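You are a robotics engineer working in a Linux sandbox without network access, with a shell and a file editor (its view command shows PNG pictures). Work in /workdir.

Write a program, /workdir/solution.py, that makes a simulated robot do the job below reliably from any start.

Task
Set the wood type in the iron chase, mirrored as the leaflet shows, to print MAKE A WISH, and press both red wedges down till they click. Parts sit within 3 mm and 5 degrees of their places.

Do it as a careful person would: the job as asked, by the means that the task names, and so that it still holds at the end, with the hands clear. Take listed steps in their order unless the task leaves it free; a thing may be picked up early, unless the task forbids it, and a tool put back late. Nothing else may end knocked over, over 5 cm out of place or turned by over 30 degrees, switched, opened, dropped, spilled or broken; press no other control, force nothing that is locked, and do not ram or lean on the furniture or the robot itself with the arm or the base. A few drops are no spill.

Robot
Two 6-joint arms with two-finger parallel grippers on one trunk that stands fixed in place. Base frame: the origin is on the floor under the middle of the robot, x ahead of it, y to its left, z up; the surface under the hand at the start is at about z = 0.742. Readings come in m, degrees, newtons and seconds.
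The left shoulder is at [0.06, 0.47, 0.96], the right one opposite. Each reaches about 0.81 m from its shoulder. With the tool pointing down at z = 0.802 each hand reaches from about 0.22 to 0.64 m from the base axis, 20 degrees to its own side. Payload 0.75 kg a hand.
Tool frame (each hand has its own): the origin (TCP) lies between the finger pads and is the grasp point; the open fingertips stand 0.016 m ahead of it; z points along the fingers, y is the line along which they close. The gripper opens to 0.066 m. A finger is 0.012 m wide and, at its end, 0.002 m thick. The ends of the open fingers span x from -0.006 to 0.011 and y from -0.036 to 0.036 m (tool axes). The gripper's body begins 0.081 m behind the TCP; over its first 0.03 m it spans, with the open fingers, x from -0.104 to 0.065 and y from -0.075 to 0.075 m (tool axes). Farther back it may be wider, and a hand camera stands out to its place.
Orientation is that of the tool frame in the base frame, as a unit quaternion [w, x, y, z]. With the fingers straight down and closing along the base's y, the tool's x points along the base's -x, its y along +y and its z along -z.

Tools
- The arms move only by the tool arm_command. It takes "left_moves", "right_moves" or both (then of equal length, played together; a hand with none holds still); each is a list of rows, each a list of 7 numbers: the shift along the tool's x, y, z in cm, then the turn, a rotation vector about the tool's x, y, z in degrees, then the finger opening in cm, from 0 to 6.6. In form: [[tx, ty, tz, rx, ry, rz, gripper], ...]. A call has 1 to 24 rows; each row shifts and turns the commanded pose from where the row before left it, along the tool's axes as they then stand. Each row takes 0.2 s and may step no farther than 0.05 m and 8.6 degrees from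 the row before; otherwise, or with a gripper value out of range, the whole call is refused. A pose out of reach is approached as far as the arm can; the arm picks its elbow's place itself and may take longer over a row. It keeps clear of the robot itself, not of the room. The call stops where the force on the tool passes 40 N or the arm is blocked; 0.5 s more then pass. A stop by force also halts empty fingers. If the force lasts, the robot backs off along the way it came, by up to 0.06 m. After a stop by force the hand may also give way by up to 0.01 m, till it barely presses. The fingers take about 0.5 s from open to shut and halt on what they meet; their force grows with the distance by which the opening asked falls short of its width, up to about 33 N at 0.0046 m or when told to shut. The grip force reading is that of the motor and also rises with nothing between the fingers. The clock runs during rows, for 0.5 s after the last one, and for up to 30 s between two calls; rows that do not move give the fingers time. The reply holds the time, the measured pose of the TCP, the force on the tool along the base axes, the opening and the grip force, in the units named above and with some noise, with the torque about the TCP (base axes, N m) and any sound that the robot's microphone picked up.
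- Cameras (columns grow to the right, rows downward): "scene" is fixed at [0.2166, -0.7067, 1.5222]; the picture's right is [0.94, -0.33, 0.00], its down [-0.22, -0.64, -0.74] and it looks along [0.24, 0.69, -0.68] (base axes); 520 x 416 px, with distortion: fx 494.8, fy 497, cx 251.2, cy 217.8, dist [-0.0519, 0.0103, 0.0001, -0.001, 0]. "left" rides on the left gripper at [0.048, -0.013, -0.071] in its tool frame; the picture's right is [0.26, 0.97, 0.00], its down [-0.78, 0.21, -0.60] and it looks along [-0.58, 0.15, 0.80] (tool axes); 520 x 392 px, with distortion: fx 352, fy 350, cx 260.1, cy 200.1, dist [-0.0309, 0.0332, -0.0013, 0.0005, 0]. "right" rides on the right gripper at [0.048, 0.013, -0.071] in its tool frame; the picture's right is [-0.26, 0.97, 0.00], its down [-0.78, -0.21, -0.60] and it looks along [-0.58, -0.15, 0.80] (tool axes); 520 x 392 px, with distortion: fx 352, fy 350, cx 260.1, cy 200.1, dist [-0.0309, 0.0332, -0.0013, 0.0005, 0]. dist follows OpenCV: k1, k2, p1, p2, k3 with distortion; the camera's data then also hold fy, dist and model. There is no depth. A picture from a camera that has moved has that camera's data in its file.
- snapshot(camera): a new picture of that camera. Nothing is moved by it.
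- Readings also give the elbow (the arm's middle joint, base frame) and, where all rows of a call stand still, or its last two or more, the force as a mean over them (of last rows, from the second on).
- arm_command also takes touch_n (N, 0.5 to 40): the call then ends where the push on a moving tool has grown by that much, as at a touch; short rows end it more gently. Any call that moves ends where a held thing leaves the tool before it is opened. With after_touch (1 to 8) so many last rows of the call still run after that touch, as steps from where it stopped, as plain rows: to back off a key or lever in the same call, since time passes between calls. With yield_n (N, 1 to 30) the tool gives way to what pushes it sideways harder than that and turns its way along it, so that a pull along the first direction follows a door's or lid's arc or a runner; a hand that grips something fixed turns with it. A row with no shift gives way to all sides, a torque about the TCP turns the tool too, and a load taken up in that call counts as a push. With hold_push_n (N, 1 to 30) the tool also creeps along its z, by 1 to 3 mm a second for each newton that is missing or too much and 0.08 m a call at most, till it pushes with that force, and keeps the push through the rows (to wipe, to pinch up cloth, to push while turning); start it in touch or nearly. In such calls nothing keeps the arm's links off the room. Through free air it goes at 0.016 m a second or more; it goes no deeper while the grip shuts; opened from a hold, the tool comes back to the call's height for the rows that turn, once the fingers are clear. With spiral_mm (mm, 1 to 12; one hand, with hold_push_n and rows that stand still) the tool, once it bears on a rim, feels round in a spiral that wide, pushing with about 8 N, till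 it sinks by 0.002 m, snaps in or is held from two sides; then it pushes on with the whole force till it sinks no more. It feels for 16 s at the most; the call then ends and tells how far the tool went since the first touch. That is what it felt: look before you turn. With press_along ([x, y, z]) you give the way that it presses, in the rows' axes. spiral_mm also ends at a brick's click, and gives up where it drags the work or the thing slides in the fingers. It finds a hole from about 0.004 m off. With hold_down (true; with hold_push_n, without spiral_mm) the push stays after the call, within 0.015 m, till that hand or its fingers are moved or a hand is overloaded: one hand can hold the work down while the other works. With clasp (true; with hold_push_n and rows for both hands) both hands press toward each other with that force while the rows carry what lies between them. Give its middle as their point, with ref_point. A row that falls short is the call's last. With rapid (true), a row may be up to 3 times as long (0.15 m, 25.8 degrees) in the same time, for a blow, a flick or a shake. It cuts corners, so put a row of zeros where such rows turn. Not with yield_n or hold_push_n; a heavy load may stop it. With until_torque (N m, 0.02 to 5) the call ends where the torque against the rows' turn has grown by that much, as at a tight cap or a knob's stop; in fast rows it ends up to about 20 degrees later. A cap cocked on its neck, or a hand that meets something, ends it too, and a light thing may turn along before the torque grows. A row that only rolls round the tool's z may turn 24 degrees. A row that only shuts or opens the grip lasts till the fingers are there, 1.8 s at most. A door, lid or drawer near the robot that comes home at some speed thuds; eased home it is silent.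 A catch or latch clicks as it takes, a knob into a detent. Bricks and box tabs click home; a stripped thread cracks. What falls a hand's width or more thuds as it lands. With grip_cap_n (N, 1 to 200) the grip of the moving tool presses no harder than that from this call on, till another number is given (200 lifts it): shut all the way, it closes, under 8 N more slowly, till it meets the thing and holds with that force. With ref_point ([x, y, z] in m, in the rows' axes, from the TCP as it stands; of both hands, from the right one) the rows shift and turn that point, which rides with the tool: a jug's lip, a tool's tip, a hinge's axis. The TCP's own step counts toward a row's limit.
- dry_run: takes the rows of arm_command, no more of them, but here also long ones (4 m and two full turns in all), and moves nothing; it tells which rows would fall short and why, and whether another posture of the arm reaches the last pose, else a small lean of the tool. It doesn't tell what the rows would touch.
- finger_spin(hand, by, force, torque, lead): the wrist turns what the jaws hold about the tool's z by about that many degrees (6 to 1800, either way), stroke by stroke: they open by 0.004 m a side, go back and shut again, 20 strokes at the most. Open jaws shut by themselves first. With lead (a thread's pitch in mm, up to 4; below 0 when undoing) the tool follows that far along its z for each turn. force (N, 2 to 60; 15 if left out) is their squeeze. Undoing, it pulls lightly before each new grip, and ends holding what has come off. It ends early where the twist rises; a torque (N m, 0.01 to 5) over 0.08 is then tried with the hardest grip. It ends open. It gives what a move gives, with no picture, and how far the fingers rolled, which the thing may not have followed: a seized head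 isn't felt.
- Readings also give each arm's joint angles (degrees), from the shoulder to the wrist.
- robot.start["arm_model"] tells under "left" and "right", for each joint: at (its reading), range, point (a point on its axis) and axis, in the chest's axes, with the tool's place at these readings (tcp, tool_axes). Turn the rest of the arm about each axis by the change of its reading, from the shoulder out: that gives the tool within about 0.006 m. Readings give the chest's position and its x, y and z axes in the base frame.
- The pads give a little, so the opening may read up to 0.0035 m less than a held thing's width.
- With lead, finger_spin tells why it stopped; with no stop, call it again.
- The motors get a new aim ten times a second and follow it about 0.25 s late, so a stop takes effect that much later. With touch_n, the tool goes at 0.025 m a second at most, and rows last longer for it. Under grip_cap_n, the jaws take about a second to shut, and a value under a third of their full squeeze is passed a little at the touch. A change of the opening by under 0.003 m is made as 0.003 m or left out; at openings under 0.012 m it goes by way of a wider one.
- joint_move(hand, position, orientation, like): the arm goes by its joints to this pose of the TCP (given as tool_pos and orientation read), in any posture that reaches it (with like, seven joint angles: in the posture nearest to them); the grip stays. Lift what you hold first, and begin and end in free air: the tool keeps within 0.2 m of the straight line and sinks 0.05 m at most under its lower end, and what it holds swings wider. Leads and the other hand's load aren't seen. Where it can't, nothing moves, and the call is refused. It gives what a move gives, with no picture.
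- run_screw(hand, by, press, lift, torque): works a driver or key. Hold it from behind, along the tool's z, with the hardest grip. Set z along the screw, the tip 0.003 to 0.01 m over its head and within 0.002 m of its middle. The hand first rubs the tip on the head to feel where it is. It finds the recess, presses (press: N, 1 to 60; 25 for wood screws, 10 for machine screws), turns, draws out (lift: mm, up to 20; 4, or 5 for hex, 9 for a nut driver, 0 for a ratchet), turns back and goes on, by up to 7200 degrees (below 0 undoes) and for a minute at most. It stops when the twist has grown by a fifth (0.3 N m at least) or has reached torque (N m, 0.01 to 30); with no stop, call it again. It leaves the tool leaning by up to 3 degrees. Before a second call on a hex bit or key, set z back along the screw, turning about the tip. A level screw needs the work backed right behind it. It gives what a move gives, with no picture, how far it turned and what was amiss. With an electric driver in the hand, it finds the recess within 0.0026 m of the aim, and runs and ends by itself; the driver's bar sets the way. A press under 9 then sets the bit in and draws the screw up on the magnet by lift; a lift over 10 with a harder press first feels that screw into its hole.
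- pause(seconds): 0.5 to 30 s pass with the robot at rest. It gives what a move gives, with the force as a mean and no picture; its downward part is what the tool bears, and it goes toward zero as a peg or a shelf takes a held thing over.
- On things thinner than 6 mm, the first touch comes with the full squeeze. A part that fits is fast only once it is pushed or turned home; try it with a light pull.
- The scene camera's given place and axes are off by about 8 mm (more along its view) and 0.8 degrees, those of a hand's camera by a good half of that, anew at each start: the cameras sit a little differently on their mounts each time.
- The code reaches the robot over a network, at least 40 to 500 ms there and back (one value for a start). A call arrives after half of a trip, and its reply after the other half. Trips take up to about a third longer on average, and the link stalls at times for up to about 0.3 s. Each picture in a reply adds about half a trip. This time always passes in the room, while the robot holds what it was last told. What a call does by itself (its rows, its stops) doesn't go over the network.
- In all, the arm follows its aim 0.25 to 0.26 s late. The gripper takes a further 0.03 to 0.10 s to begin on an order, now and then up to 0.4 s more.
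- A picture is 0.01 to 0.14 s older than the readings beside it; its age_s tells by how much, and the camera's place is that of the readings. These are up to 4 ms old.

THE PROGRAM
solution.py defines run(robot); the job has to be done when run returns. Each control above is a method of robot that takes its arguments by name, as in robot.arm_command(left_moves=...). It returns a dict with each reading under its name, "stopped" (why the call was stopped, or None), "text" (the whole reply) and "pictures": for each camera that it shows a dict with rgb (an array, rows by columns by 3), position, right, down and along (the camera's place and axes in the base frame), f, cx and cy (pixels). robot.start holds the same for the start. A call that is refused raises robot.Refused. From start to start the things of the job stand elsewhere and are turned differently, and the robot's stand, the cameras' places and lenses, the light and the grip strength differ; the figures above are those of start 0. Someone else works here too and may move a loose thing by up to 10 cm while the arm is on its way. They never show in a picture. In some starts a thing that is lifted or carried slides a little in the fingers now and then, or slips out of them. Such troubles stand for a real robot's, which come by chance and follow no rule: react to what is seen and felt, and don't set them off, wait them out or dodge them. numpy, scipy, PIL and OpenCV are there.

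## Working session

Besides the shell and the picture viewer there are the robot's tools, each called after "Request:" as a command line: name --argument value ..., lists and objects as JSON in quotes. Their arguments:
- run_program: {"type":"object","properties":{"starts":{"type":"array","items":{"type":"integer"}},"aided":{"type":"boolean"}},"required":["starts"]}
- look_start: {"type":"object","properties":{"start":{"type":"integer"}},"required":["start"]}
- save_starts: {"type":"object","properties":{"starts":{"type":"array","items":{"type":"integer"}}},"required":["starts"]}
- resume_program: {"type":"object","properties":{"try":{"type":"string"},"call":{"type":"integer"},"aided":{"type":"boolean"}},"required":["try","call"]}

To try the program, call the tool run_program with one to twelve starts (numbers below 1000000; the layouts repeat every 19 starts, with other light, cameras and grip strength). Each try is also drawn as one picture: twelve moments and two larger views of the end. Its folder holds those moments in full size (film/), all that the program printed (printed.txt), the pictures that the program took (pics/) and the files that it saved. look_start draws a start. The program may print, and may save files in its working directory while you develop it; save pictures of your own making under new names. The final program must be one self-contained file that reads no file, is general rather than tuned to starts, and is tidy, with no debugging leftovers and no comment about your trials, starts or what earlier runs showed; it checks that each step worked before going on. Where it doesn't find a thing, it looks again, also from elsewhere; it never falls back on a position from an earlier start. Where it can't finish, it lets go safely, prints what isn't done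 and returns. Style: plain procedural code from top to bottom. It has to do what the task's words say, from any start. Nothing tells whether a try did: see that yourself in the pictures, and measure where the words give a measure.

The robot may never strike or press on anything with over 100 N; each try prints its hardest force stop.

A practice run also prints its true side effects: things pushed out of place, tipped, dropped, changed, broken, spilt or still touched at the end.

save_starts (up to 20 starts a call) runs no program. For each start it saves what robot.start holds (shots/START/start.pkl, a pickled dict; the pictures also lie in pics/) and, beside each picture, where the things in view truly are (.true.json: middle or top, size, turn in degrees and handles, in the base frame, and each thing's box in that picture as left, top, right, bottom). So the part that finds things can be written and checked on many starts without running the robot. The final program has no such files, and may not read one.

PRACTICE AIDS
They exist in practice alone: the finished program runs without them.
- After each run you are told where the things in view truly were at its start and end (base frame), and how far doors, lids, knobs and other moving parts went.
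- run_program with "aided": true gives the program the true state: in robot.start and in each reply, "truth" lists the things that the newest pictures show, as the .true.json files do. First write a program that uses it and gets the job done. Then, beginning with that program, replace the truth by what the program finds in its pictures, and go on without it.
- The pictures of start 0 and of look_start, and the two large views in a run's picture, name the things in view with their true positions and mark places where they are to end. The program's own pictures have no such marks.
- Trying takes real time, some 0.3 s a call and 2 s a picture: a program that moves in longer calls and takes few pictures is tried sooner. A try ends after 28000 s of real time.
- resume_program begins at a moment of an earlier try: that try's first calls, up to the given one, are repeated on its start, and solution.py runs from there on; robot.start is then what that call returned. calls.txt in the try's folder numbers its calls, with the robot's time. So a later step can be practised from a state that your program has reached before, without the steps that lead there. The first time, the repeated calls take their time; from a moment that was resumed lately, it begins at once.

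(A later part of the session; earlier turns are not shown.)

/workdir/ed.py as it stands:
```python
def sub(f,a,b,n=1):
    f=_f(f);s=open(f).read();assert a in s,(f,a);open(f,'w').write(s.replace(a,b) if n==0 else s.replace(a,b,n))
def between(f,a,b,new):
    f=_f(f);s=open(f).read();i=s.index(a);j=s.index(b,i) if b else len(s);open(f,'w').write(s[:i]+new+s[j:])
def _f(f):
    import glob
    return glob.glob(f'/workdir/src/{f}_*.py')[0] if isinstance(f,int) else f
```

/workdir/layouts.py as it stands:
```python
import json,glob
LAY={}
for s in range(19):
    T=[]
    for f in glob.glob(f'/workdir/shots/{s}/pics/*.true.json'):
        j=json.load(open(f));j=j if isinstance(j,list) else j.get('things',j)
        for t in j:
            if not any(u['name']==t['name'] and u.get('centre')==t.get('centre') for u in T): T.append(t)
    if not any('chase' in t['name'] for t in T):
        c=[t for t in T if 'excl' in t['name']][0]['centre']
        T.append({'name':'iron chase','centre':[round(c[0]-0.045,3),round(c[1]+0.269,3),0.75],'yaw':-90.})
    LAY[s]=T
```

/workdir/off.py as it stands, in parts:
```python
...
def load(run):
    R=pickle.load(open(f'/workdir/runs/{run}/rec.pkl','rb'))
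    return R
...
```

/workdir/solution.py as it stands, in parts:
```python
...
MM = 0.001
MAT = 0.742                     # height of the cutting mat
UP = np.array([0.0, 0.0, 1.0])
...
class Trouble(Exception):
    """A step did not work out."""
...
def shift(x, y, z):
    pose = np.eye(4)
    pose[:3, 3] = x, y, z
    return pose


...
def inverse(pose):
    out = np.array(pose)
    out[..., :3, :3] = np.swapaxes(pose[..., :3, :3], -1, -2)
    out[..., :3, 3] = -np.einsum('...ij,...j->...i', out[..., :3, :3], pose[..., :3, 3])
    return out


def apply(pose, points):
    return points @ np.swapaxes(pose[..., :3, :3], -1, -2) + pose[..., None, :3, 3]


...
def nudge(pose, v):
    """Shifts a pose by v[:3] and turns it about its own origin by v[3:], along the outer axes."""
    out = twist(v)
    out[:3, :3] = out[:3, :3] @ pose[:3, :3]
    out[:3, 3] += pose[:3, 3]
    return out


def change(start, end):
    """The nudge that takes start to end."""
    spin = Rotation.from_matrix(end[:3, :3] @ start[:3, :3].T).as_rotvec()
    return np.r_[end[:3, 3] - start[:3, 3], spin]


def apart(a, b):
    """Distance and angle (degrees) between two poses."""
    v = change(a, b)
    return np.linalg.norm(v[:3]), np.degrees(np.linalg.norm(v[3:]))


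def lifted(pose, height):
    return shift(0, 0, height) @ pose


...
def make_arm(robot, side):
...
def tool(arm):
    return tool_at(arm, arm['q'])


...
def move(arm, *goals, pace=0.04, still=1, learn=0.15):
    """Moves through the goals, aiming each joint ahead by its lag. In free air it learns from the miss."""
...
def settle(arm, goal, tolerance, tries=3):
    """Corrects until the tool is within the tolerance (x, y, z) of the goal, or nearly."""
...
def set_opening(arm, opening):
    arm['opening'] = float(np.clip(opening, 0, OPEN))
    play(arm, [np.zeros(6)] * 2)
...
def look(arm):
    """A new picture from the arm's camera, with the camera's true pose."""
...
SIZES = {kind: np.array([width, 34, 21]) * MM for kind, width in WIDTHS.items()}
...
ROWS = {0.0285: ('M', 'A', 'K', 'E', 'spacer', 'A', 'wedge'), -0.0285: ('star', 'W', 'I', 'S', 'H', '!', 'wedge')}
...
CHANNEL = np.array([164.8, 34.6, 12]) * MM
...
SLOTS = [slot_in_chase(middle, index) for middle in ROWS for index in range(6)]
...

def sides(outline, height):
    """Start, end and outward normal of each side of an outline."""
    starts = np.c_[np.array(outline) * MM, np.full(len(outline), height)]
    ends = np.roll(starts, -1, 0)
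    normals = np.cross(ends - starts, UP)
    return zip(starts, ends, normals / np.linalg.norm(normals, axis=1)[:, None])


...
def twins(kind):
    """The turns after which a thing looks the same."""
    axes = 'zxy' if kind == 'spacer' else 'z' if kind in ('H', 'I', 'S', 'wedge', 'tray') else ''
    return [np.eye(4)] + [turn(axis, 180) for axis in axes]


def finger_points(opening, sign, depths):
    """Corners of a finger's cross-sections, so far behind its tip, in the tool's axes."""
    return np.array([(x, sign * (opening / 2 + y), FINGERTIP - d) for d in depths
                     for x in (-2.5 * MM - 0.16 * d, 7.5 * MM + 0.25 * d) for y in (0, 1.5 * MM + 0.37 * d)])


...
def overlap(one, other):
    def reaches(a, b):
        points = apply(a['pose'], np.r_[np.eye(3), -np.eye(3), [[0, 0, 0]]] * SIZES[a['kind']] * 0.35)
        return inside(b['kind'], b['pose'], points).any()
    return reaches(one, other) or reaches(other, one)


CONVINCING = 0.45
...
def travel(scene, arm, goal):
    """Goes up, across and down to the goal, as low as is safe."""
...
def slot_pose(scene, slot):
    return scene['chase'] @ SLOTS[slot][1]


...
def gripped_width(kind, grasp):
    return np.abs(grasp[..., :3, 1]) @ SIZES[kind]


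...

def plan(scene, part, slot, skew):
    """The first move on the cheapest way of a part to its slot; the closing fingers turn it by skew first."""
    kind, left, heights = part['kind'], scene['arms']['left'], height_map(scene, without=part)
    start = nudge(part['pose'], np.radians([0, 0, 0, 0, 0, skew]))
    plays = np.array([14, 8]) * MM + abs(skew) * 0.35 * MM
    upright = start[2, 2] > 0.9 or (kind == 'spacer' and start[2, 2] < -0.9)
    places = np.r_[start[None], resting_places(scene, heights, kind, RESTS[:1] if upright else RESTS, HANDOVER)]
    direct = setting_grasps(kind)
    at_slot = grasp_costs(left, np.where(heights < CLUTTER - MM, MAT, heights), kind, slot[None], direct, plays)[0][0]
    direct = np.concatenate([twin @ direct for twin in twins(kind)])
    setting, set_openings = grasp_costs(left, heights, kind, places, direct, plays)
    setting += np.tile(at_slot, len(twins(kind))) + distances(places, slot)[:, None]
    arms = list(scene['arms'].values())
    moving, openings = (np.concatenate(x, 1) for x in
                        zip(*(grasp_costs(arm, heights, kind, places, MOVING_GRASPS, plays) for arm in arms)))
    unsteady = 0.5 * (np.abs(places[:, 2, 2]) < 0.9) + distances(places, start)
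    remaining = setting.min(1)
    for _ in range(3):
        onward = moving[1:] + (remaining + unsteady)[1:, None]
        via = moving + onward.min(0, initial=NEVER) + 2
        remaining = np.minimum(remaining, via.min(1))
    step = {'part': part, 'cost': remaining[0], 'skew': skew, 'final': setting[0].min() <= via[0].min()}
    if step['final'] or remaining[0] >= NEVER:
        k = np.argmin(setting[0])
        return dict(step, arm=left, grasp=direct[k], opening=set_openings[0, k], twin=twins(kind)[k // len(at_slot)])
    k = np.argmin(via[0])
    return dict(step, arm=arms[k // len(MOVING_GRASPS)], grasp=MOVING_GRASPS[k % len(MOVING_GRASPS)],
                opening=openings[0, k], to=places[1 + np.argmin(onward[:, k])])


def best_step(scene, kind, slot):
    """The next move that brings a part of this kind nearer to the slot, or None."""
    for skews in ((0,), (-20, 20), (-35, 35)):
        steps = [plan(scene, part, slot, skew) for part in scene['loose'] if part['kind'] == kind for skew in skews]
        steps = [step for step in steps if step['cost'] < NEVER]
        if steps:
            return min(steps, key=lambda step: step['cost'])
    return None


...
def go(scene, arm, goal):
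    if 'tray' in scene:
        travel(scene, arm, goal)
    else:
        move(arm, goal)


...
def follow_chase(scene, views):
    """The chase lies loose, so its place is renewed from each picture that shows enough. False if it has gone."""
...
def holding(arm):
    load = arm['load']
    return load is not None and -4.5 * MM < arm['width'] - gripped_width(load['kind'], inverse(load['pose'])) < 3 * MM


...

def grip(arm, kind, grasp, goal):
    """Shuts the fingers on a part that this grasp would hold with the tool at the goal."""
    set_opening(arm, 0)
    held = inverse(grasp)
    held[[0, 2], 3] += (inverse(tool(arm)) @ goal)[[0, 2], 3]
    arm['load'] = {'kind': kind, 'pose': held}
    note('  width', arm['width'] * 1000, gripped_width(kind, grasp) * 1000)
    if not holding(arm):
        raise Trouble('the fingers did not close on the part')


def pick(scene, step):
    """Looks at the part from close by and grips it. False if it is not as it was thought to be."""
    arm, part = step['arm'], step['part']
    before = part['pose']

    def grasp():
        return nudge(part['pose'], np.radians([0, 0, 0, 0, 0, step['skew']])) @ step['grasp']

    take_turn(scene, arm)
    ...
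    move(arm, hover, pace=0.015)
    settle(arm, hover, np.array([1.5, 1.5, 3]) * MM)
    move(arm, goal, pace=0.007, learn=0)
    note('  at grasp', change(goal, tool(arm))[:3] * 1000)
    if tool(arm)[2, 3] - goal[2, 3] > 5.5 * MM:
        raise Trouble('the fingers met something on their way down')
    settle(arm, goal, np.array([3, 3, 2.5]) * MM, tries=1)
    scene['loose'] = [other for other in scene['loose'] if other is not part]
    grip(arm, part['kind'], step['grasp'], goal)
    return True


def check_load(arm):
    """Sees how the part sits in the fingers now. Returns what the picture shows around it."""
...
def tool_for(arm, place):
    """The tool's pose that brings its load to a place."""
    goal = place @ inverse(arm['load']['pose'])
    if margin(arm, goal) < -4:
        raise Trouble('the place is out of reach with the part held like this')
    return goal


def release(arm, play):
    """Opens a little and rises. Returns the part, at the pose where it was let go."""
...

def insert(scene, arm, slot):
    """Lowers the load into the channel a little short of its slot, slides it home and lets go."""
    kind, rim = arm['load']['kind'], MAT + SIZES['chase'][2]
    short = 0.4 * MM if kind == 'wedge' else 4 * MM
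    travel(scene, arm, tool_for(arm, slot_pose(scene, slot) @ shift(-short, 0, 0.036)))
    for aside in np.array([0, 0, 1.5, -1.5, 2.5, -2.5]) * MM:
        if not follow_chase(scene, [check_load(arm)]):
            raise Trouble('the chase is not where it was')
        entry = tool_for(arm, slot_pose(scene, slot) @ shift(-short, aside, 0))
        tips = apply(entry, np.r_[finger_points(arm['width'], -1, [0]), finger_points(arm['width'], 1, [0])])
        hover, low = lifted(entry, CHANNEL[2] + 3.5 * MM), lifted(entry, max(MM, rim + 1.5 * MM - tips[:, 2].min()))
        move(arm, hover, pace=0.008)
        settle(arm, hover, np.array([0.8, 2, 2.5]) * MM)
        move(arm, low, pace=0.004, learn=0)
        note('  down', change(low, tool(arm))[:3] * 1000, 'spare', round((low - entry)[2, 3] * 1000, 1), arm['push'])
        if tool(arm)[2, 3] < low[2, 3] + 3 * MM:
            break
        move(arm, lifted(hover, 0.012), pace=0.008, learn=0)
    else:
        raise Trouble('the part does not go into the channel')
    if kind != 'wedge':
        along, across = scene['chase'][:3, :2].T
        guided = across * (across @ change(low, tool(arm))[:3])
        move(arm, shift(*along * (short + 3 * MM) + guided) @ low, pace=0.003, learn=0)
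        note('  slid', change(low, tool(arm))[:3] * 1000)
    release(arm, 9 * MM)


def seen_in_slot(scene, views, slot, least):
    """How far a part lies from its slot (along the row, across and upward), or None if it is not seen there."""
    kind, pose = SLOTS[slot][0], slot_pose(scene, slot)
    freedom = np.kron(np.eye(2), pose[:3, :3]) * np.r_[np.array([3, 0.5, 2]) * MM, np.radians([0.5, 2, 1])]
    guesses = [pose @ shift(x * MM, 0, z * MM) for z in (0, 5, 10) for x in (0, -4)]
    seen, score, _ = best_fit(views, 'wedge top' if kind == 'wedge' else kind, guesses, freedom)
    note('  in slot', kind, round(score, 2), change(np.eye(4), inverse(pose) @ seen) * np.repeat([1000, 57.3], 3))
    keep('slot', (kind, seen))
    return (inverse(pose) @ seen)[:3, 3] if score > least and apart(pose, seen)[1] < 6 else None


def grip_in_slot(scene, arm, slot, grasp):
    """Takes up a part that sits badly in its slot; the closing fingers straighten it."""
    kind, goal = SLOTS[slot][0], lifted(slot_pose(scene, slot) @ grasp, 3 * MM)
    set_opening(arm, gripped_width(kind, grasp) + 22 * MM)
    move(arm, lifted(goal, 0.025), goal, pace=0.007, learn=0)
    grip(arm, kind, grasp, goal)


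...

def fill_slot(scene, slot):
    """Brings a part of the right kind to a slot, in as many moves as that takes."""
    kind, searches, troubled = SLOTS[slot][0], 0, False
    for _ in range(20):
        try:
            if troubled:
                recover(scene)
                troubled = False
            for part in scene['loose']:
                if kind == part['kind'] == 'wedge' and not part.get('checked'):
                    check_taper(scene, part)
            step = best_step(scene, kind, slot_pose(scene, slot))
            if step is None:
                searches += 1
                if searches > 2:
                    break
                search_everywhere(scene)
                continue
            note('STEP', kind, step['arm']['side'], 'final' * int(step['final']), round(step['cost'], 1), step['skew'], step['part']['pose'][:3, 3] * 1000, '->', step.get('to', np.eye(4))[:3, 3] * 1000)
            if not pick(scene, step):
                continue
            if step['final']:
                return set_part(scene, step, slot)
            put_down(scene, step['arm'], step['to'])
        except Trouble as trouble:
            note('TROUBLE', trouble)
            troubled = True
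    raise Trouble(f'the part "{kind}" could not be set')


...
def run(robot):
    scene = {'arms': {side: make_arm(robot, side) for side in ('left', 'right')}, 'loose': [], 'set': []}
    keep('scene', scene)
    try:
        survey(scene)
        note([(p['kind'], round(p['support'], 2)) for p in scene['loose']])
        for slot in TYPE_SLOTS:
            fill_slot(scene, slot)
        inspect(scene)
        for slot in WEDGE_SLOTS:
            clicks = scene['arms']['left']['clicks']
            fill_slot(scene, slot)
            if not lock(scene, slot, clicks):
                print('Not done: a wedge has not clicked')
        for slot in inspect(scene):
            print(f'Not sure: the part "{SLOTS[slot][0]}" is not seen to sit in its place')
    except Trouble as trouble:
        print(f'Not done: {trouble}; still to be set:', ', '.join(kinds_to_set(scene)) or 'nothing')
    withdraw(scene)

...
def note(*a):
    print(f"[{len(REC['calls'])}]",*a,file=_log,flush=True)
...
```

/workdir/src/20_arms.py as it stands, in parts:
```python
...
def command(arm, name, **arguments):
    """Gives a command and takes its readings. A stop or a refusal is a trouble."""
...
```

```bash
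cd /workdir && for s in 30 33 37 34; do echo == $s; grep -E "STEP|  down|slid|in slot|TROUBLE" runs/012_start$s/log.txt | cut -c1-110 | head -90; done | head -150
```

```text
== 30
[54] STEP M right  4.3 0 [505.  -60.8 762.5] -> [289.7  70.8 752.5]
[68] STEP M left final 0.8 0 [290.8  73.2 752.5] -> [0. 0. 0.]
[82]   down [-0.1  1.  -1.1] spare 1.7 3.5
[83]   slid [ 0.5 -3.3 -0.1]
[86]   in slot M 0.71 [1.1 0.7 0.4 0.  1.2 0.1]
[86] STEP A left final 0.7 0 [440.1  94.2 762.5] -> [0. 0. 0.]
[98]   down [0.5 0.9 9.1] spare 1.2 19.1
[102]   down [ 0.9 -0.7  8.9] spare 1.6 17.3
[107]   down [ 2.  -1.2 10.3] spare 1.6 18.5
[111]   down [ 0.9 -0.1  1.2] spare 1.6 3.4
[112]   slid [ 1.4 -4.  -0.5]
[115]   in slot A 0.77 [-0.8 -0.5  0.6  0.   0.6  0.3]
[115] STEP K left  3.8 0 [401.1 -46.8 762.5] -> [430.2  89.6 762.5]
[128] STEP K left final 0.7 0 [431.   88.4 762.5] -> [0. 0. 0.]
[141]   down [ 0.   0.3 -0.3] spare 1.0 4.2
[142]   slid [-0.1 -3.9 -0.6]
[145]   in slot K 0.64 [-0.2 -0.   0.5 -0.  -0.3 -0.2]
[145] STEP E right  5.1 0 [ 476.1 -213.4  752.5] -> [290.1  69.6 752.5]
[160] STEP E left final 0.8 0 [291.9  70.9 752.5] -> [0. 0. 0.]
[173]   down [ 0.4 -0.2  0.9] spare 1.9 3.5
[174]   slid [ 0.2 -2.3  0.4]
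[177]   in slot E 0.64 [-0.4 -0.   0.4 -0.1 -0.  -0. ]
[177] STEP spacer left final 1.4 0 [359.1 -40.9 762.4] -> [0. 0. 0.]
[190]   down [ 0.9 -0.5  8. ] spare 3.2 17.3
[194]   down [ 1.1 -1.6  8.3] spare 3.4 17.0
[199]   down [0.  0.6 8.1] spare 3.8 19.5
[203]   down [1.  0.1 1. ] spare 3.8 4.1
[204]   slid [ 1.1 -5.  -0.4]
[207]   in slot spacer 0.85 [-0.6 -0.1  1.   0.   0.6 -0.2]
[207] STEP A right  4.2 0 [ 504.9 -123.3  762.4] -> [390.4 -30.3 762.5]
[222] STEP A left final 1.3 0 [391.5 -29.9 762.5] -> [0. 0. 0.]
[241]   down [-0.   0.2  0.6] spare 2.5 3.0
[242]   slid [ 0.2 -4.1  0.6]
[245]   in slot A 0.79 [-0.3  0.3  0.4 -0.1  1.1 -0.7]
[245] STEP star left final 0.7 0 [374.9  42.9 762.5] -> [0. 0. 0.]
[258]   down [-0.5 -0.5  0.8] spare 1.3 2.7
[259]   slid [ 0.1 -3.6  0. ]
[262]   in slot star 0.84 [-0.1  0.2  0.9  0.1  0.8  0.3]
[262] STEP W left final 2.2 0 [ 299.1 -123.9  752.7] -> [0. 0. 0.]
[277]   down [-0.1  1.   0.9] spare 2.3 3.5
[278]   slid [ 0.1 -4.2  0.4]
[281]   in slot W 0.65 [-0.8  0.   0.5  0.1  0.3 -0.3]
[281] STEP I left  3.7 0 [447.9 -25.9 762.6] -> [391.   89.1 762.5]
[297] STEP I left final 0.6 0 [392.5  88.5 762.5] -> [0. 0. 0.]
[311]   down [-0.4 -0.8  1. ] spare 1.0 3.7
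[312]   slid [-0.3 -4.   0.4]
[315]   in slot I 0.77 [-0.5 -0.2  0.1  0.   0.2 -0.2]
[315] STEP S left final 1.2 0 [505.1  63.2 762.6] -> [0. 0. 0.]
[328]   down [ 1.5 -0.6  6.4] spare 5.0 17.8
[334]   down [ 1.  -0.5  6. ] spare 5.3 17.4
[339]   down [ 0.7 -1.   6.3] spare 5.3 19.4
[343]   down [ 1.   0.3 -0.4] spare 5.4 4.7
[344]   slid [ 1.2 -4.4 -0.4]
[347]   in slot S 0.85 [-0.7 -0.2  1.2  0.1  0.6  0.5]
[347] STEP H left final 0.6 0 [330.1 168.1 752.5] -> [0. 0. 0.]
[350] STEP H left final 0.6 0 [330.2 168.1 753.4] -> [0. 0. 0.]
[362]   down [ 0.2 -0.2  0.8] spare 1.0 4.4
[363]   slid [ 0.  -3.8 -0.3]
[366]   in slot H 0.69 [-0.3 -0.1  0.5 -0.1 -0.3  0.3]
[366] STEP ! left  4.4 0 [505.1   1.  762.5] -> [450.8  89.5 762.5]
[383] STEP ! left final 0.8 0 [451.9  88.4 762.5] -> [0. 0. 0.]
[397]   down [ 0.7 -0.4  7.4] spare 2.9 19.5
[402]   down [0.2 0.1 0.2] spare 6.1 4.1
[403]   slid [-0.3 -3.1  0.3]
[406]   in slot ! 0.8 [-3.9  0.3  1.1 -0.1 -1.2 -0. ]
[414]   down [-0.1  0.6  0.9] spare 1.0 3.6
[415]   slid [-0.  -3.   0.7]
[418]   in slot ! 0.79 [-8.3 -0.   1.1 -0.  -0.6  0.7]
[426]   down [0.4 0.1 6.6] spare 1.0 16.7
[430]   down [ 0.6 -0.2  6.6] spare 1.0 21.2
[434]   down [ 0.1 -0.4  6.9] spare 1.0 20.1
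[438]   down [ 2.6 -0.3  8.8] spare 2.1 23.0
[442]   down [2.3 0.  9.4] spare 2.1 20.7
[447]   down [ 2.8 -0.6  8.8] spare 2.8 20.0
[448] TROUBLE the part does not go into the channel
[472] STEP ! left final 0.5 0 [351.  268.6 752.5] -> [0. 0. 0.]
[484]   down [-0.2  0.3  0.4] spare 2.1 3.9
[485]   slid [ 0.1 -4.   0.1]
[488]   in slot ! 0.82 [-1.1 -0.   0.6  0.   0.4  0.4]
[496]   in slot M 0.46 [ 0.2  0.   0.3  0.3 -0.9 -0.2]
[496]   in slot A 0.64 [ 0.1 -0.2  0.5  0.4 -0.4 -0. ]
[496]   in slot K 0.57 [ 0.  -0.   0.4  0.3  0.3 -0.2]
[496]   in slot E 0.51 [ 0.4 -0.1  0.4  0.3 -1.  -0.4]
[496]   in slot spacer 0.43 [ 0.9 -0.3  0.6  0.3  0.1 -0.8]
[496]   in slot A 0.65 [-0.6  0.   0.6  0.4  1.1 -0.3]
[496]   in slot star 0.61 [ 0.2  0.1  0.5  0.1 -1.1  0.1]
[496]   in slot W 0.58 [ 0.2  0.2  0.4  0.2 -0.4  0.1]
[496]   in slot I 0.47 [ 0.1  0.   0.4  0.  -0.4 -0.1]
[496]   in slot S 0.6 [ 0.   0.1  0.3  0.3 -0.2  0.2]
[496]   in slot H 0.59 [-0.1  0.1  0.5  0.   1.1  0.4]
== 33
[54] STEP M right  4.1 0 [ 505.  -110.7  762.5] -> [289.8  60.7 752.5]
[68] STEP M left final 0.8 0 [290.2  62.5 752.5] -> [0. 0. 0.]
[83]   down [-0.2  2.   0.8] spare 1.0 3.6
[84]   slid [ 0.  -4.1  0.1]
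[87]   in slot M 0.78 [ 1.   0.1  0.4  0.1  0.7 -0.2]
[87] STEP A left final 0.8 0 [440.2  44.  762.6] -> [0. 0. 0.]
[99]   down [-0.4  0.3  0.2] spare 1.2 3.4
[100]   slid [ 0.3 -4.4 -0.8]
[103]   in slot A 0.73 [-0.2  0.2  0.8 -0.2 -0.   0. ]
[103] STEP K right  4.0 0 [ 304.3 -253.   752.9] -> [289.8  59.6 752.5]
[118] STEP K left final 0.8 0 [290.9  61.4 752.5] -> [0. 0. 0.]
[131]   down [1.  0.1 8.3] spare 1.2 14.9
[135]   down [-0.4 -0.2  0.2] spare 1.2 4.2
[136]   slid [ 0.3 -4.4  0.1]
[139]   in slot K 0.77 [-0.3  0.1  0.1 -0.   0.4 -0.2]
[139] STEP E right  3.6 0 [ 277.8 -102.   752.2] -> [290.3 -80.2 752.5]
[152] STEP E left final 1.2 0 [291.5 -78.4 752.5] -> [0. 0. 0.]
[166]   down [ 0.2 -1.   7.3] spare 2.8 16.9
[170]   down [ 0.9 -1.4  7.9] spare 2.9 16.9
[174]   down [-0.3 -0.4  7.5] spare 3.0 17.6
[178]   down [0.2 0.6 0.2] spare 3.0 4.0
[179]   slid [ 0.9 -4.4 -1.1]
[182]   in slot E 0.77 [-0.3 -0.   0.3  0.   0.9 -0.5]
[182] STEP spacer left final 1.1 0 [375.  -21.8 762. ] -> [0. 0. 0.]
[197]   down [ 0.8 -0.8  6.2] spare 5.0 15.0
[201]   down [-0.5  0.8 -0.3] spare 5.0 2.6
[202]   slid [-0.2 -5.  -0.1]
[205]   in slot spacer 0.84 [-0.2 -0.2  1.  -0.1 -0.4 -0.9]
[205] STEP A right  4.1 0 [ 505.  -173.3  762.7] -> [390.6 -20.4 762.5]
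[220] STEP A left final 1.1 0 [390.6 -20.3 762.5] -> [0. 0. 0.]
[236]   down [ 0.4 -0.   1. ] spare 1.0 3.0
[237]   slid [ 0.6 -4.1  0.1]
[240]   in slot A 0.78 [-0.1  0.5  0.4 -0.2  0.5 -0.5]
[240] STEP star right  3.6 0 [ 405.1 -179.6  762.4] -> [290.7 -80.7 752.5]
[254] STEP star left final 1.0 0 [291.3 -80.  752.5] -> [0. 0. 0.]
[270]   down [ 0.6 -1.4  1. ] spare 1.4 3.7
[271]   slid [ 0.7 -4.3 -0.6]
[274]   in slot star 0.74 [ 0.   0.6  0.9  0.1  0.5 -0.2]
[274] STEP W right  3.8 0 [ 410.8 -267.1  751.5] -> [290.2 -80.4 752.5]
[278] STEP W right  3.8 0 [ 410.1 -267.4  752.8] -> [290.2 -80.4 752.5]
[291] STEP W left final 1.1 0 [290.6 -79.3 752.5] -> [0. 0. 0.]
[305]   down [ 0.3 -1.4  5.8] spare 4.1 13.1
[309]   down [-0.2 -1.2 -0.4] spare 4.0 3.2
[310]   slid [ 0.  -3.5 -1.2]
[313]   in slot W 0.72 [-0.6  0.   0.1 -0.   1.3 -0.4]
[313] STEP I right  3.8 0 [ 350.7 -271.7  752.1] -> [290.5 -80.4 752.5]
[327] STEP I left final 1.1 0 [290.8 -79.4 752.5] -> [0. 0. 0.]
[341]   down [0.4 0.4 1. ] spare 5.0 3.9
[342]   slid [-0.3 -4.5  0.4]
[345]   in slot I 0.84 [-1.2 -0.2  0.8  0.1  1.3  0.4]
[345] STEP S left final 1.6 0 [505.2  13.1 762.6] -> [0. 0. 0.]
[357]   down [ 1.1 -1.2  7.3] spare 3.4 17.3
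[362]   down [ 1.1 -1.2  7.2] spare 3.9 17.8
[368]   down [-0.2 -1.5  6.8] spare 4.1 19.0
[375]   down [ 1.3 -0.3  1. ] spare 4.4 4.0
[376]   slid [ 1.9 -3.8 -0.7]
[379]   in slot S 0.76 [-0.6  0.3  0.9  0.   0.6 -0.2]
[379] STEP H left final 0.7 0 [375.   44.2 762.6] -> [0. 0. 0.]
```

```bash
cd /workdir && cat > t18.py <<'E'
import re,glob,sys,numpy as np
rows=[]
for f in sorted(glob.glob(f'runs/{sys.argv[1]}_start*/log.txt')):
    last=None;k=0;L=open(f).read().split('\n')
    for i,l in enumerate(L):
        num=lambda s:[float(x) for x in re.findall(r'-?\d+\.?\d*',s.split(']',1)[1])]
        if 'STEP' in l: kind=l.split()[2];k=0
        if 'in slot' in l: k=0
        if 'settle' in l: last=num(l)
        if ' load' in l: load=num(l)
        if '  down' in l:
            d=num(l);aside=[0,0,1.5,-1.5,2.5,-2.5][k];k+=1
            sl=num(L[i+1]) if 'slid' in L[i+1] else [np.nan]*3
            rows.append((int(f.split('start')[1].split('/')[0]),kind,k,aside,*last,*d,sl[0],load[6]))
import pickle
A=np.array([r[2:] for r in rows]);K=np.array([r[1] for r in rows]);S=np.array([r[0] for r in rows])
blocked=A[:,10]>3
np.set_printoptions(precision=2,suppress=True,linewidth=150)
print(len(A),blocked.sum(),'first tries',(A[:,0]==1).sum(),(blocked&(A[:,0]==1)).sum())
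x=A[:,1]+A[:,2]*-1
for lo in np.arange(-3,3,0.5):
    m=(x>=lo)&(x<lo+.5)&(K!='wedge');print(lo,m.sum(),blocked[m].sum())
print('down x + aside')
x=A[:,1]+A[:,8]
for lo in np.arange(-3,4,0.5):
    m=(x>=lo)&(x<lo+.5)&(K!='wedge');print(lo,m.sum(),blocked[m].sum())
for s in np.unique(S):
    m=(S==s)&~blocked&(K!='wedge');print(s,(blocked&(S==s)).sum(),'after slide',np.nanmean(A[m,1]+A[m,13]).round(2),np.nanstd(A[m,1]+A[m,13]).round(2),'drift',(A[m,8]+A[m,2]).mean().round(2), 'blocked kinds',list(K[blocked&(S==s)]))
E
python t18.py 012
```

```text
228 61 first tries 168 33
-3.0 0 0
-2.5 0 0
-2.0 2 1
-1.5 7 1
-1.0 23 2
-0.5 51 10
0.0 61 14
0.5 40 13
1.0 5 3
1.5 2 2
2.0 1 1
2.5 1 1
down x + aside
-3.0 0 0
-2.5 0 0
-2.0 0 0
-1.5 1 0
-1.0 10 0
-0.5 54 0
0.0 75 10
0.5 31 16
1.0 15 15
1.5 3 3
2.0 1 1
2.5 1 1
3.0 0 0
3.5 1 1
24 3 after slide 0.58 0.38 drift 0.09 blocked kinds [np.str_('E'), np.str_('S'), np.str_('wedge')]
26 5 after slide 0.5 0.38 drift 0.21 blocked kinds [np.str_('K'), np.str_('K'), np.str_('K'), np.str_('S'), np.str_('wedge')]
28 0 after slide 0.38 0.37 drift 0.26 blocked kinds []
29 6 after slide 0.23 0.28 drift -0.11 blocked kinds [np.str_('E'), np.str_('!'), np.str_('wedge'), np.str_('wedge'), np.str_('wedge'), np.str_('wedge')]
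30 16 after slide -0.02 0.24 drift 0.35 blocked kinds [np.str_('A'), np.str_('A'), np.str_('A'), np.str_('spacer'), np.str_('spacer'), np.str_('spacer'), np.str_('S'), np.str_('S'), np.str_('S'), np.str_('!'), np.str_('!'), np.str_('!'), np.str_('!'), np.str_('!'), np.str_('!'), np.str_('!')]
31 3 after slide 0.3 0.34 drift -0.03 blocked kinds [np.str_('A'), np.str_('H'), np.str_('!')]
33 11 after slide 0.03 0.41 drift -0.18 blocked kinds [np.str_('K'), np.str_('E'), np.str_('E'), np.str_('E'), np.str_('spacer'), np.str_('W'), np.str_('S'), np.str_('S'), np.str_('S'), np.str_('wedge'), np.str_('wedge')]
34 1 after slide 0.32 0.43 drift -0.03 blocked kinds [np.str_('K')]
35 6 after slide -0.17 0.35 drift -0.19 blocked kinds [np.str_('A'), np.str_('wedge'), np.str_('wedge'), np.str_('wedge'), np.str_('wedge'), np.str_('wedge')]
36 3 after slide 0.05 0.44 drift 0.11 blocked kinds [np.str_('A'), np.str_('A'), np.str_('A')]
37 7 after slide 0.17 0.33 drift -0.18 blocked kinds [np.str_('M'), np.str_('K'), np.str_('K'), np.str_('K'), np.str_('spacer'), np.str_('A'), np.str_('W')]
39 0 after slide 0.4 0.42 drift 0.06 blocked kinds []
```

```bash
cd /workdir && cat >> t18.py <<'E'
print('first two tries by hover x')
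x=-A[:,2]
for lo in np.arange(-1.5,1.5,0.25):
    m=(x>=lo)&(x<lo+.25)&(K!='wedge')&(A[:,0]<=1);print(lo,m.sum(),blocked[m].sum())
for k in range(1,7): 
  for w in (0,1):
    m=(A[:,0]==k)&((K=='wedge')==w);print('try',k,'wedge'*w,m.sum(),blocked[m].sum())
m=(A[:,0]==1)&(K!='wedge')
for j,n in ((2,'x'),(3,'y'),(4,'z'),(5,'rx'),(6,'ry'),(7,'rz'),(11,'spare')): print(n,A[m&blocked,j].mean().round(2),A[m&blocked,j].std().round(2),A[m&~blocked,j].mean().round(2),A[m&~blocked,j].std().round(2))
print([ (str(k),int((m&(K==k)&blocked).sum())) for k in np.unique(K)])
for r,s in zip(A[K=='wedge'],S[K=='wedge']): print(s,r[:13])
E
python t18.py 012 | sed -n '/first two/,$p'
```

```text
first two tries by hover x
-1.5 1 0
-1.25 2 0
-1.0 2 0
-0.75 15 1
-0.5 29 6
-0.25 13 1
0.0 31 9
0.25 20 3
0.5 26 7
0.75 5 0
1.0 1 0
1.25 1 0
try 1  146 27
try 1 wedge 22 6
try 2  27 9
try 2 wedge 6 3
try 3  9 9
try 3 wedge 3 2
try 4  9 1
try 4 wedge 2 1
try 5  1 1
try 5 wedge 1 1
try 6  1 1
try 6 wedge 1 0
x -0.09 0.39 0.0 0.51
y 0.07 0.61 -0.03 0.61
z -0.28 0.5 -0.22 0.75
rx 0.01 0.12 -0.01 0.17
ry 0.05 0.17 0.03 0.16
rz -0.05 0.2 -0.02 0.22
spare 2.89 1.59 2.15 1.14
[('!', 4), ('A', 5), ('E', 3), ('H', 1), ('I', 0), ('K', 4), ('M', 1), ('S', 4), ('W', 2), ('spacer', 3), ('star', 0), ('wedge', 0)]
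24 [ 1.   0.   0.2 -0.6  0.2 -0.1  0.2 -0.2  1.4  0.3 10.4  1.  13.2]
24 [ 2.   0.   0.3  0.4 -0.2 -0.1  0.1 -0.1  0.1  2.3  0.6  1.   2.8]
24 [ 1.   0.  -0.2  0.4  0.   0.1  0.   0.2 -0.4  0.8  0.1  1.   2.9]
26 [ 1.   0.  -0.5 -0.4  0.6 -0.  -0.2 -0.1  1.   0.1  8.6  1.  20.1]
26 [ 2.   0.   0.7  0.7  1.   0.1 -0.2  0.1 -0.4  0.8 -0.3  1.   3. ]
26 [ 1.   0.  -0.3 -0.5  0.  -0.2  0.2  0.1  0.1  0.4  0.5  1.   2.8]
28 [ 1.   0.   0.3 -0.5 -0.2 -0.1 -0.1 -0.2  0.2  0.9 -0.1  1.   4.8]
28 [ 1.   0.  -0.5  0.  -0.9  0.   0.   0.2  0.2  0.2  1.5  1.   3.6]
29 [ 1.   0.  -0.3 -0.2 -0.3 -0.   0.1  0.   1.7 -0.2  8.6  1.  19.8]
29 [ 2.   0.  -0.1  0.3 -1.3  0.1  0.2  0.2  0.6 -0.5  0.2  1.   3.9]
29 [ 1.   0.  -0.5  0.4 -0.5  0.3  0.1  0.3  0.9 -0.6  8.3  1.  20.2]
29 [ 2.   0.   0.2  0.8  0.   0.4  0.3  0.4  1.9 -0.2  9.   1.  20.6]
29 [ 3.   1.5  0.8  0.3 -0.2  0.2  0.1  0.1  1.6 -0.7  9.3  1.  22. ]
29 [ 4.  -1.5 -0.6 -1.3 -0.6  0.3  0.1  0.2  0.5  0.7  0.1  1.   3.4]
30 [ 1.   0.   0.   0.7 -0.7  0.4  0.2 -0.4 -0.8  0.8  0.3  1.   4.1]
30 [ 1.   0.   1.6 -0.1  0.5  0.1 -0.1 -0.2 -0.5  0.4 -0.5  1.   3.7]
31 [ 1.   0.  -0.5  1.  -1.3  0.1  0.2  0.3  0.6  0.5  0.5  1.   3.5]
31 [ 1.   0.   0.  -0.3 -1.2  0.   0.2 -0.2 -0.1  0.1  1.2  1.   2.2]
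33 [ 1.   0.  -0.8  0.3 -1.9  0.1  0.4 -0.1 -0.8  0.3 -0.5  1.   3.7]
33 [ 1.   0.   0.3  0.5 -1.5  0.   0.3 -0.4 -0.  -0.2  8.   1.  19.1]
33 [ 2.   0.   0.5  0.6 -1.4 -0.   0.7 -0.2  1.2 -1.2  8.5  1.  21.6]
33 [ 3.   1.5  0.8 -0.5 -0.9  0.   0.4 -0.2 -0.5 -0.6  0.1  1.   5.6]
34 [ 1.   0.   0.5  1.   0.3 -0.2 -0.3  0.3  0.9 -0.5  0.3  1.   4.5]
34 [ 1.   0.   1.4  0.4  0.3 -0.2 -0.3  0.3  0.3  0.4  1.   1.   3.8]
35 [ 1.   0.   0.6 -0.8 -1.1 -0.3  0.1  0.1 -0.   0.1  0.2  1.   4.1]
35 [ 1.   0.  -0.2  0.2 -0.1 -0.1  0.1  0.1  0.9 -0.5  6.9  1.  17.3]
35 [ 2.   0.   0.7 -0.1  0.6 -0.1 -0.1  0.   1.1 -0.3  7.3  1.  17.5]
35 [ 3.   1.5 -1.5  0.1 -0.5 -0.   0.2  0.   1.3 -0.6  8.1  1.  21.2]
35 [ 4.  -1.5  0.7  0.6 -0.   0.1 -0.1 -0.2  0.9 -0.1  6.6  1.  18.7]
35 [ 5.   2.5 -0.3  0.3  0.1 -0.2  0.3 -0.1  1.4 -1.1  7.2  1.  20.3]
35 [ 6.  -2.5 -0.6 -0.7 -0.  -0.1  0.1 -0.   1.5  0.4 -0.   1.   2.9]
37 [ 1.   0.  -0.  -0.8 -0.8 -0.1 -0.2 -0.6  0.1  1.   1.2  1.   2.5]
37 [ 1.   0.  -0.6 -0.3 -0.7 -0.   0.  -0.2 -0.4  0.5 -0.8  1.   3.1]
39 [ 1.   0.   0.  -0.3 -0.2 -0.2 -0.1 -0.1 -0.1  0.2  0.3  1.   3.3]
39 [ 1.   0.   0.3 -0.9  0.9 -0.1 -0.3  0.1  0.7  0.3 -0.3  1.   2.4]
```

```bash
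cd /workdir && rm -rf src_012 && cp -r src src_012 && cat > e2.py <<'E'
from ed import *
# planner: slack = (rise, skew)
sub(60,'''def plan(scene, part, slot, skew):
    """The first move on the cheapest way of a part to its slot; the closing fingers turn it by skew first."""''',
'''def as_gripped(pose, higher, skew):
    """Where the fingers are aimed: higher than a part that is hemmed in, or askew, so that they turn it."""
    return nudge(pose, [0, 0, higher, 0, 0, np.radians(skew)])


def plan(scene, part, slot, higher, skew):
    """The first move on the cheapest way of a part to its slot."""''')
sub(60,"start = nudge(part['pose'], np.radians([0, 0, 0, 0, 0, skew]))","start = as_gripped(part['pose'], higher, skew)")
sub(60,"'cost': remaining[0], 'skew': skew, 'final'","'cost': remaining[0], 'slack': (higher, skew), 'final'")
sub(60,'''    for skews in ((0,), (-20, 20), (-35, 35)):
        steps = [plan(scene, part, slot, skew) for part in scene['loose'] if part['kind'] == kind for skew in skews]
''','''    parts = [part for part in scene['loose'] if part['kind'] == kind]
    for higher, skews in ((0, [0]), (0, [-20, 20]), (3 * MM, [0]), (0, [-35, 35]), (3 * MM, [-20, 20])):
        steps = [plan(scene, part, slot, higher, skew) for part in parts for skew in skews]
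''')
between(80,"def grip(arm","def pick(",'''def grip(arm, kind, pose, grasp):
    """Shuts the fingers on a part at this pose; they centre it and turn it as the grasp has it."""
    set_opening(arm, 0)
    held = inverse(grasp)
    held[[0, 2], 3] = (inverse(tool(arm)) @ pose)[[0, 2], 3]
    arm['load'] = {'kind': kind, 'pose': held}
    note('  width', arm['width'] * 1000, gripped_width(kind, grasp) * 1000)
    if not holding(arm):
        raise Trouble('the fingers did not close on the part')


''')
sub(80,"return nudge(part['pose'], np.radians([0, 0, 0, 0, 0, step['skew']])) @ step['grasp']","return as_gripped(part['pose'], *step['slack']) @ step['grasp']")
sub(80,"grip(arm, part['kind'], step['grasp'], goal)","grip(arm, part['kind'], part['pose'], step['grasp'])")
sub(80,"step['skew'], step['part']","step['slack'], step['part']")
between(80,"def insert(","def seen_in_slot(",'''def insert(scene, arm, slot):
    """Lowers the load into the channel a little short of its slot, slides it home and lets go."""
    kind, rim, veer = arm['load']['kind'], MAT + SIZES['chase'][2], 0.0
    gap = scene['gaps'][row_of(slot)]
    short = 0.4 * MM + gap / 2 if kind == 'wedge' else 4 * MM + gap
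    travel(scene, arm, tool_for(arm, slot_pose(scene, slot) @ shift(-short, 0, 0.036)))
    for aside in np.array([0, 0, -1, 1, -2, 2, 0]) * MM:
        if not follow_chase(scene, [check_load(arm)]):
            raise Trouble('the chase is not where it was')
        along, across = scene['chase'][:3, :2].T
        entry = tool_for(arm, slot_pose(scene, slot) @ shift(-short, aside - veer, 0))
        tips = apply(entry, np.r_[finger_points(arm['width'], -1, [0]), finger_points(arm['width'], 1, [0])])
        drop = max(MM if kind == 'wedge' else 2.5 * MM, rim + 1.5 * MM - tips[:, 2].min())
        if drop > 8 * MM:
            raise Trouble('the part sits too deep between the fingers')
        hover, low = lifted(entry, CHANNEL[2] + 3.5 * MM), lifted(entry, drop)
        move(arm, hover, pace=0.008)
        settle(arm, hover, np.array([0.8, 2, 2.5]) * MM)
        move(arm, low, pace=0.004, learn=0)
        miss = change(low, tool(arm))[:3]
        note('  down', miss * 1000, 'spare', round(drop * 1000, 1), arm['push'], 'aside', round((aside - veer) * 1000, 1))
        if miss[2] < 3 * MM:
            break
        veer = np.clip(across @ miss, -2 * MM, 2 * MM)
        short += 0.5 * MM * (kind != 'wedge')
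        move(arm, lifted(hover, 0.012), pace=0.008, learn=0)
    else:
        raise Trouble('the part does not go into the channel')
    if kind != 'wedge':
        slide = along * (short + 3 * MM) + across * (across @ miss) + UP * max(0, miss[2])
        move(arm, shift(*slide) @ low, pace=0.003, learn=0)
        note('  slid', change(low, tool(arm))[:3] * 1000)
    release(arm, 9 * MM)


''')
between(80,"def grip_in_slot(","def fill_slot(",'''def grip_in_slot(scene, arm, slot, grasp, offset):
    """Takes up a part that sits badly in its slot; the closing fingers straighten it."""
    kind, pose = SLOTS[slot][0], slot_pose(scene, slot) @ shift(offset[0], 0, offset[2])
    goal = lifted(pose @ grasp, 2 * MM)
    set_opening(arm, gripped_width(kind, grasp) + 22 * MM)
    move(arm, lifted(goal, 0.025), goal, pace=0.007, learn=0)
    grip(arm, kind, pose, grasp)


def accept(scene, slot, offset, gap):
    """Counts a part as set if it stands low enough and leaves no more than this gap, which the next one closes."""
    kind = SLOTS[slot][0]
    if -gap < offset[0] < 4 * MM and abs(offset[1]) < 3 * MM and offset[2] < (7 if kind == 'wedge' else 3.5) * MM:
        scene['gaps'][row_of(slot)] = max(0, -offset[0])
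        scene['set'].append({'kind': kind, 'pose': slot_pose(scene, slot)})
        scene['loose'] = [part for part in scene['loose'] if not overlap(part, scene['set'][-1])]
    return len(scene['set']) > slot


def set_part(scene, step, slot):
    """Sets the held part in its slot, and again if it is not then seen to sit there."""
    arm, offset = step['arm'], None
    arm['load']['pose'] = arm['load']['pose'] @ step['twin']
    for attempt, gap in enumerate(np.array([2.5, 3.5, 5]) * MM):
        if attempt:
            grip_in_slot(scene, arm, slot, inverse(step['twin']) @ step['grasp'], MM * UP if offset is None else offset)
        insert(scene, arm, slot)
        views = [look(arm)]
        follow_chase(scene, views)
        offset = seen_in_slot(scene, views, slot, CONVINCING)
        if offset is not None and accept(scene, slot, offset, gap):
            return
    raise Trouble('the part does not sit in its slot')


def found_in_slot(scene, slot):
    """Whether a part that counts as loose already stands in the slot."""
    kind = SLOTS[slot][0]
    places = [inverse(slot_pose(scene, slot)) @ part['pose'] @ twin
              for part in scene['loose'] if part['kind'] == kind for twin in twins(kind)]
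    return any(apart(np.eye(4), place)[1] < 5 and accept(scene, slot, place[:3, 3], 5 * MM) for place in places)


''')
sub(80,'''                troubled = False
''','''                troubled = False
            if found_in_slot(scene, slot):
                return
''')
sub(40,'''def sides(outline''','''def row_of(slot):
    return SLOTS[slot][1][1, 3]


def sides(outline''')
sub(90,'''    scene = {'arms': {side: make_arm(robot, side) for side in ('left', 'right')}, 'loose': [], 'set': []}
''','''    scene = {'arms': {side: make_arm(robot, side) for side in ('left', 'right')},
             'loose': [], 'set': [], 'gaps': dict.fromkeys(ROWS, 0.0)}
''')
E
python e2.py && grep -n "skew" tplan.py; cat build.sh; ./build.sh && python -c "import ast;ast.parse(open('solution.py').read())"; rm -f log.txt
```

```text
22:            txt+=f"{st['arm']['side'][0]}{pitch_of(p['pose']@st['grasp'])}"+('' if st['opening']-gripped_width(k,st['grasp'])>0.01 else 't')+(f"s{st['skew']}" if st['skew'] else '')
#!/bin/bash
cd /workdir; cat src/*.py $1 dev.py > solution.py; python3 -m py_compile solution.py && echo built
built
```

```bash
cd /workdir && sed -i "s/(f\"s{st\['skew'\]}\" if st\['skew'\] else '')/(f\"s{st['slack']}\" if any(st['slack']) else '')/" tplan.py && cat > fault.py <<'E'

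# ---- development only: imitates a slip by opening the fingers during a carry
_play=play;_F={'n':0}
def play(arm,rows):
    if 'rng' not in _F: _F['rng']=np.random.default_rng(int(abs(arm['robot'].start['left_tool_pos'][0]*1e4+arm['robot'].start['right_tool_pos'][1]*1e6)))
    moving=sum(np.abs(r).sum()>0 for r in rows)
    if arm['load'] and arm['opening']==0 and moving>=3 and _F['n']<4 and _F['rng'].random()<0.012*min(moving,8)/3:
        _F['n']+=1;k=int(_F['rng'].integers(1,moving));w=min(arm['width']+0.012,0.066)
        moves=[[*map(float,r),0.0 if i<k else w*100] for i,r in enumerate(rows[:k+2])][:24]
        command(arm,'arm_command',**{arm['side']+'_moves':moves})
        command(arm,'arm_command',**{arm['side']+'_moves':[[0]*7]*3})
        note('TROUBLE INJECTED',arm['load']['kind'],tool(arm)[:3,3]*1000)
        arm['aim']=None
        raise Trouble('slip')
    _play(arm,rows)
E
./build.sh fault.py
```

```text
built
```

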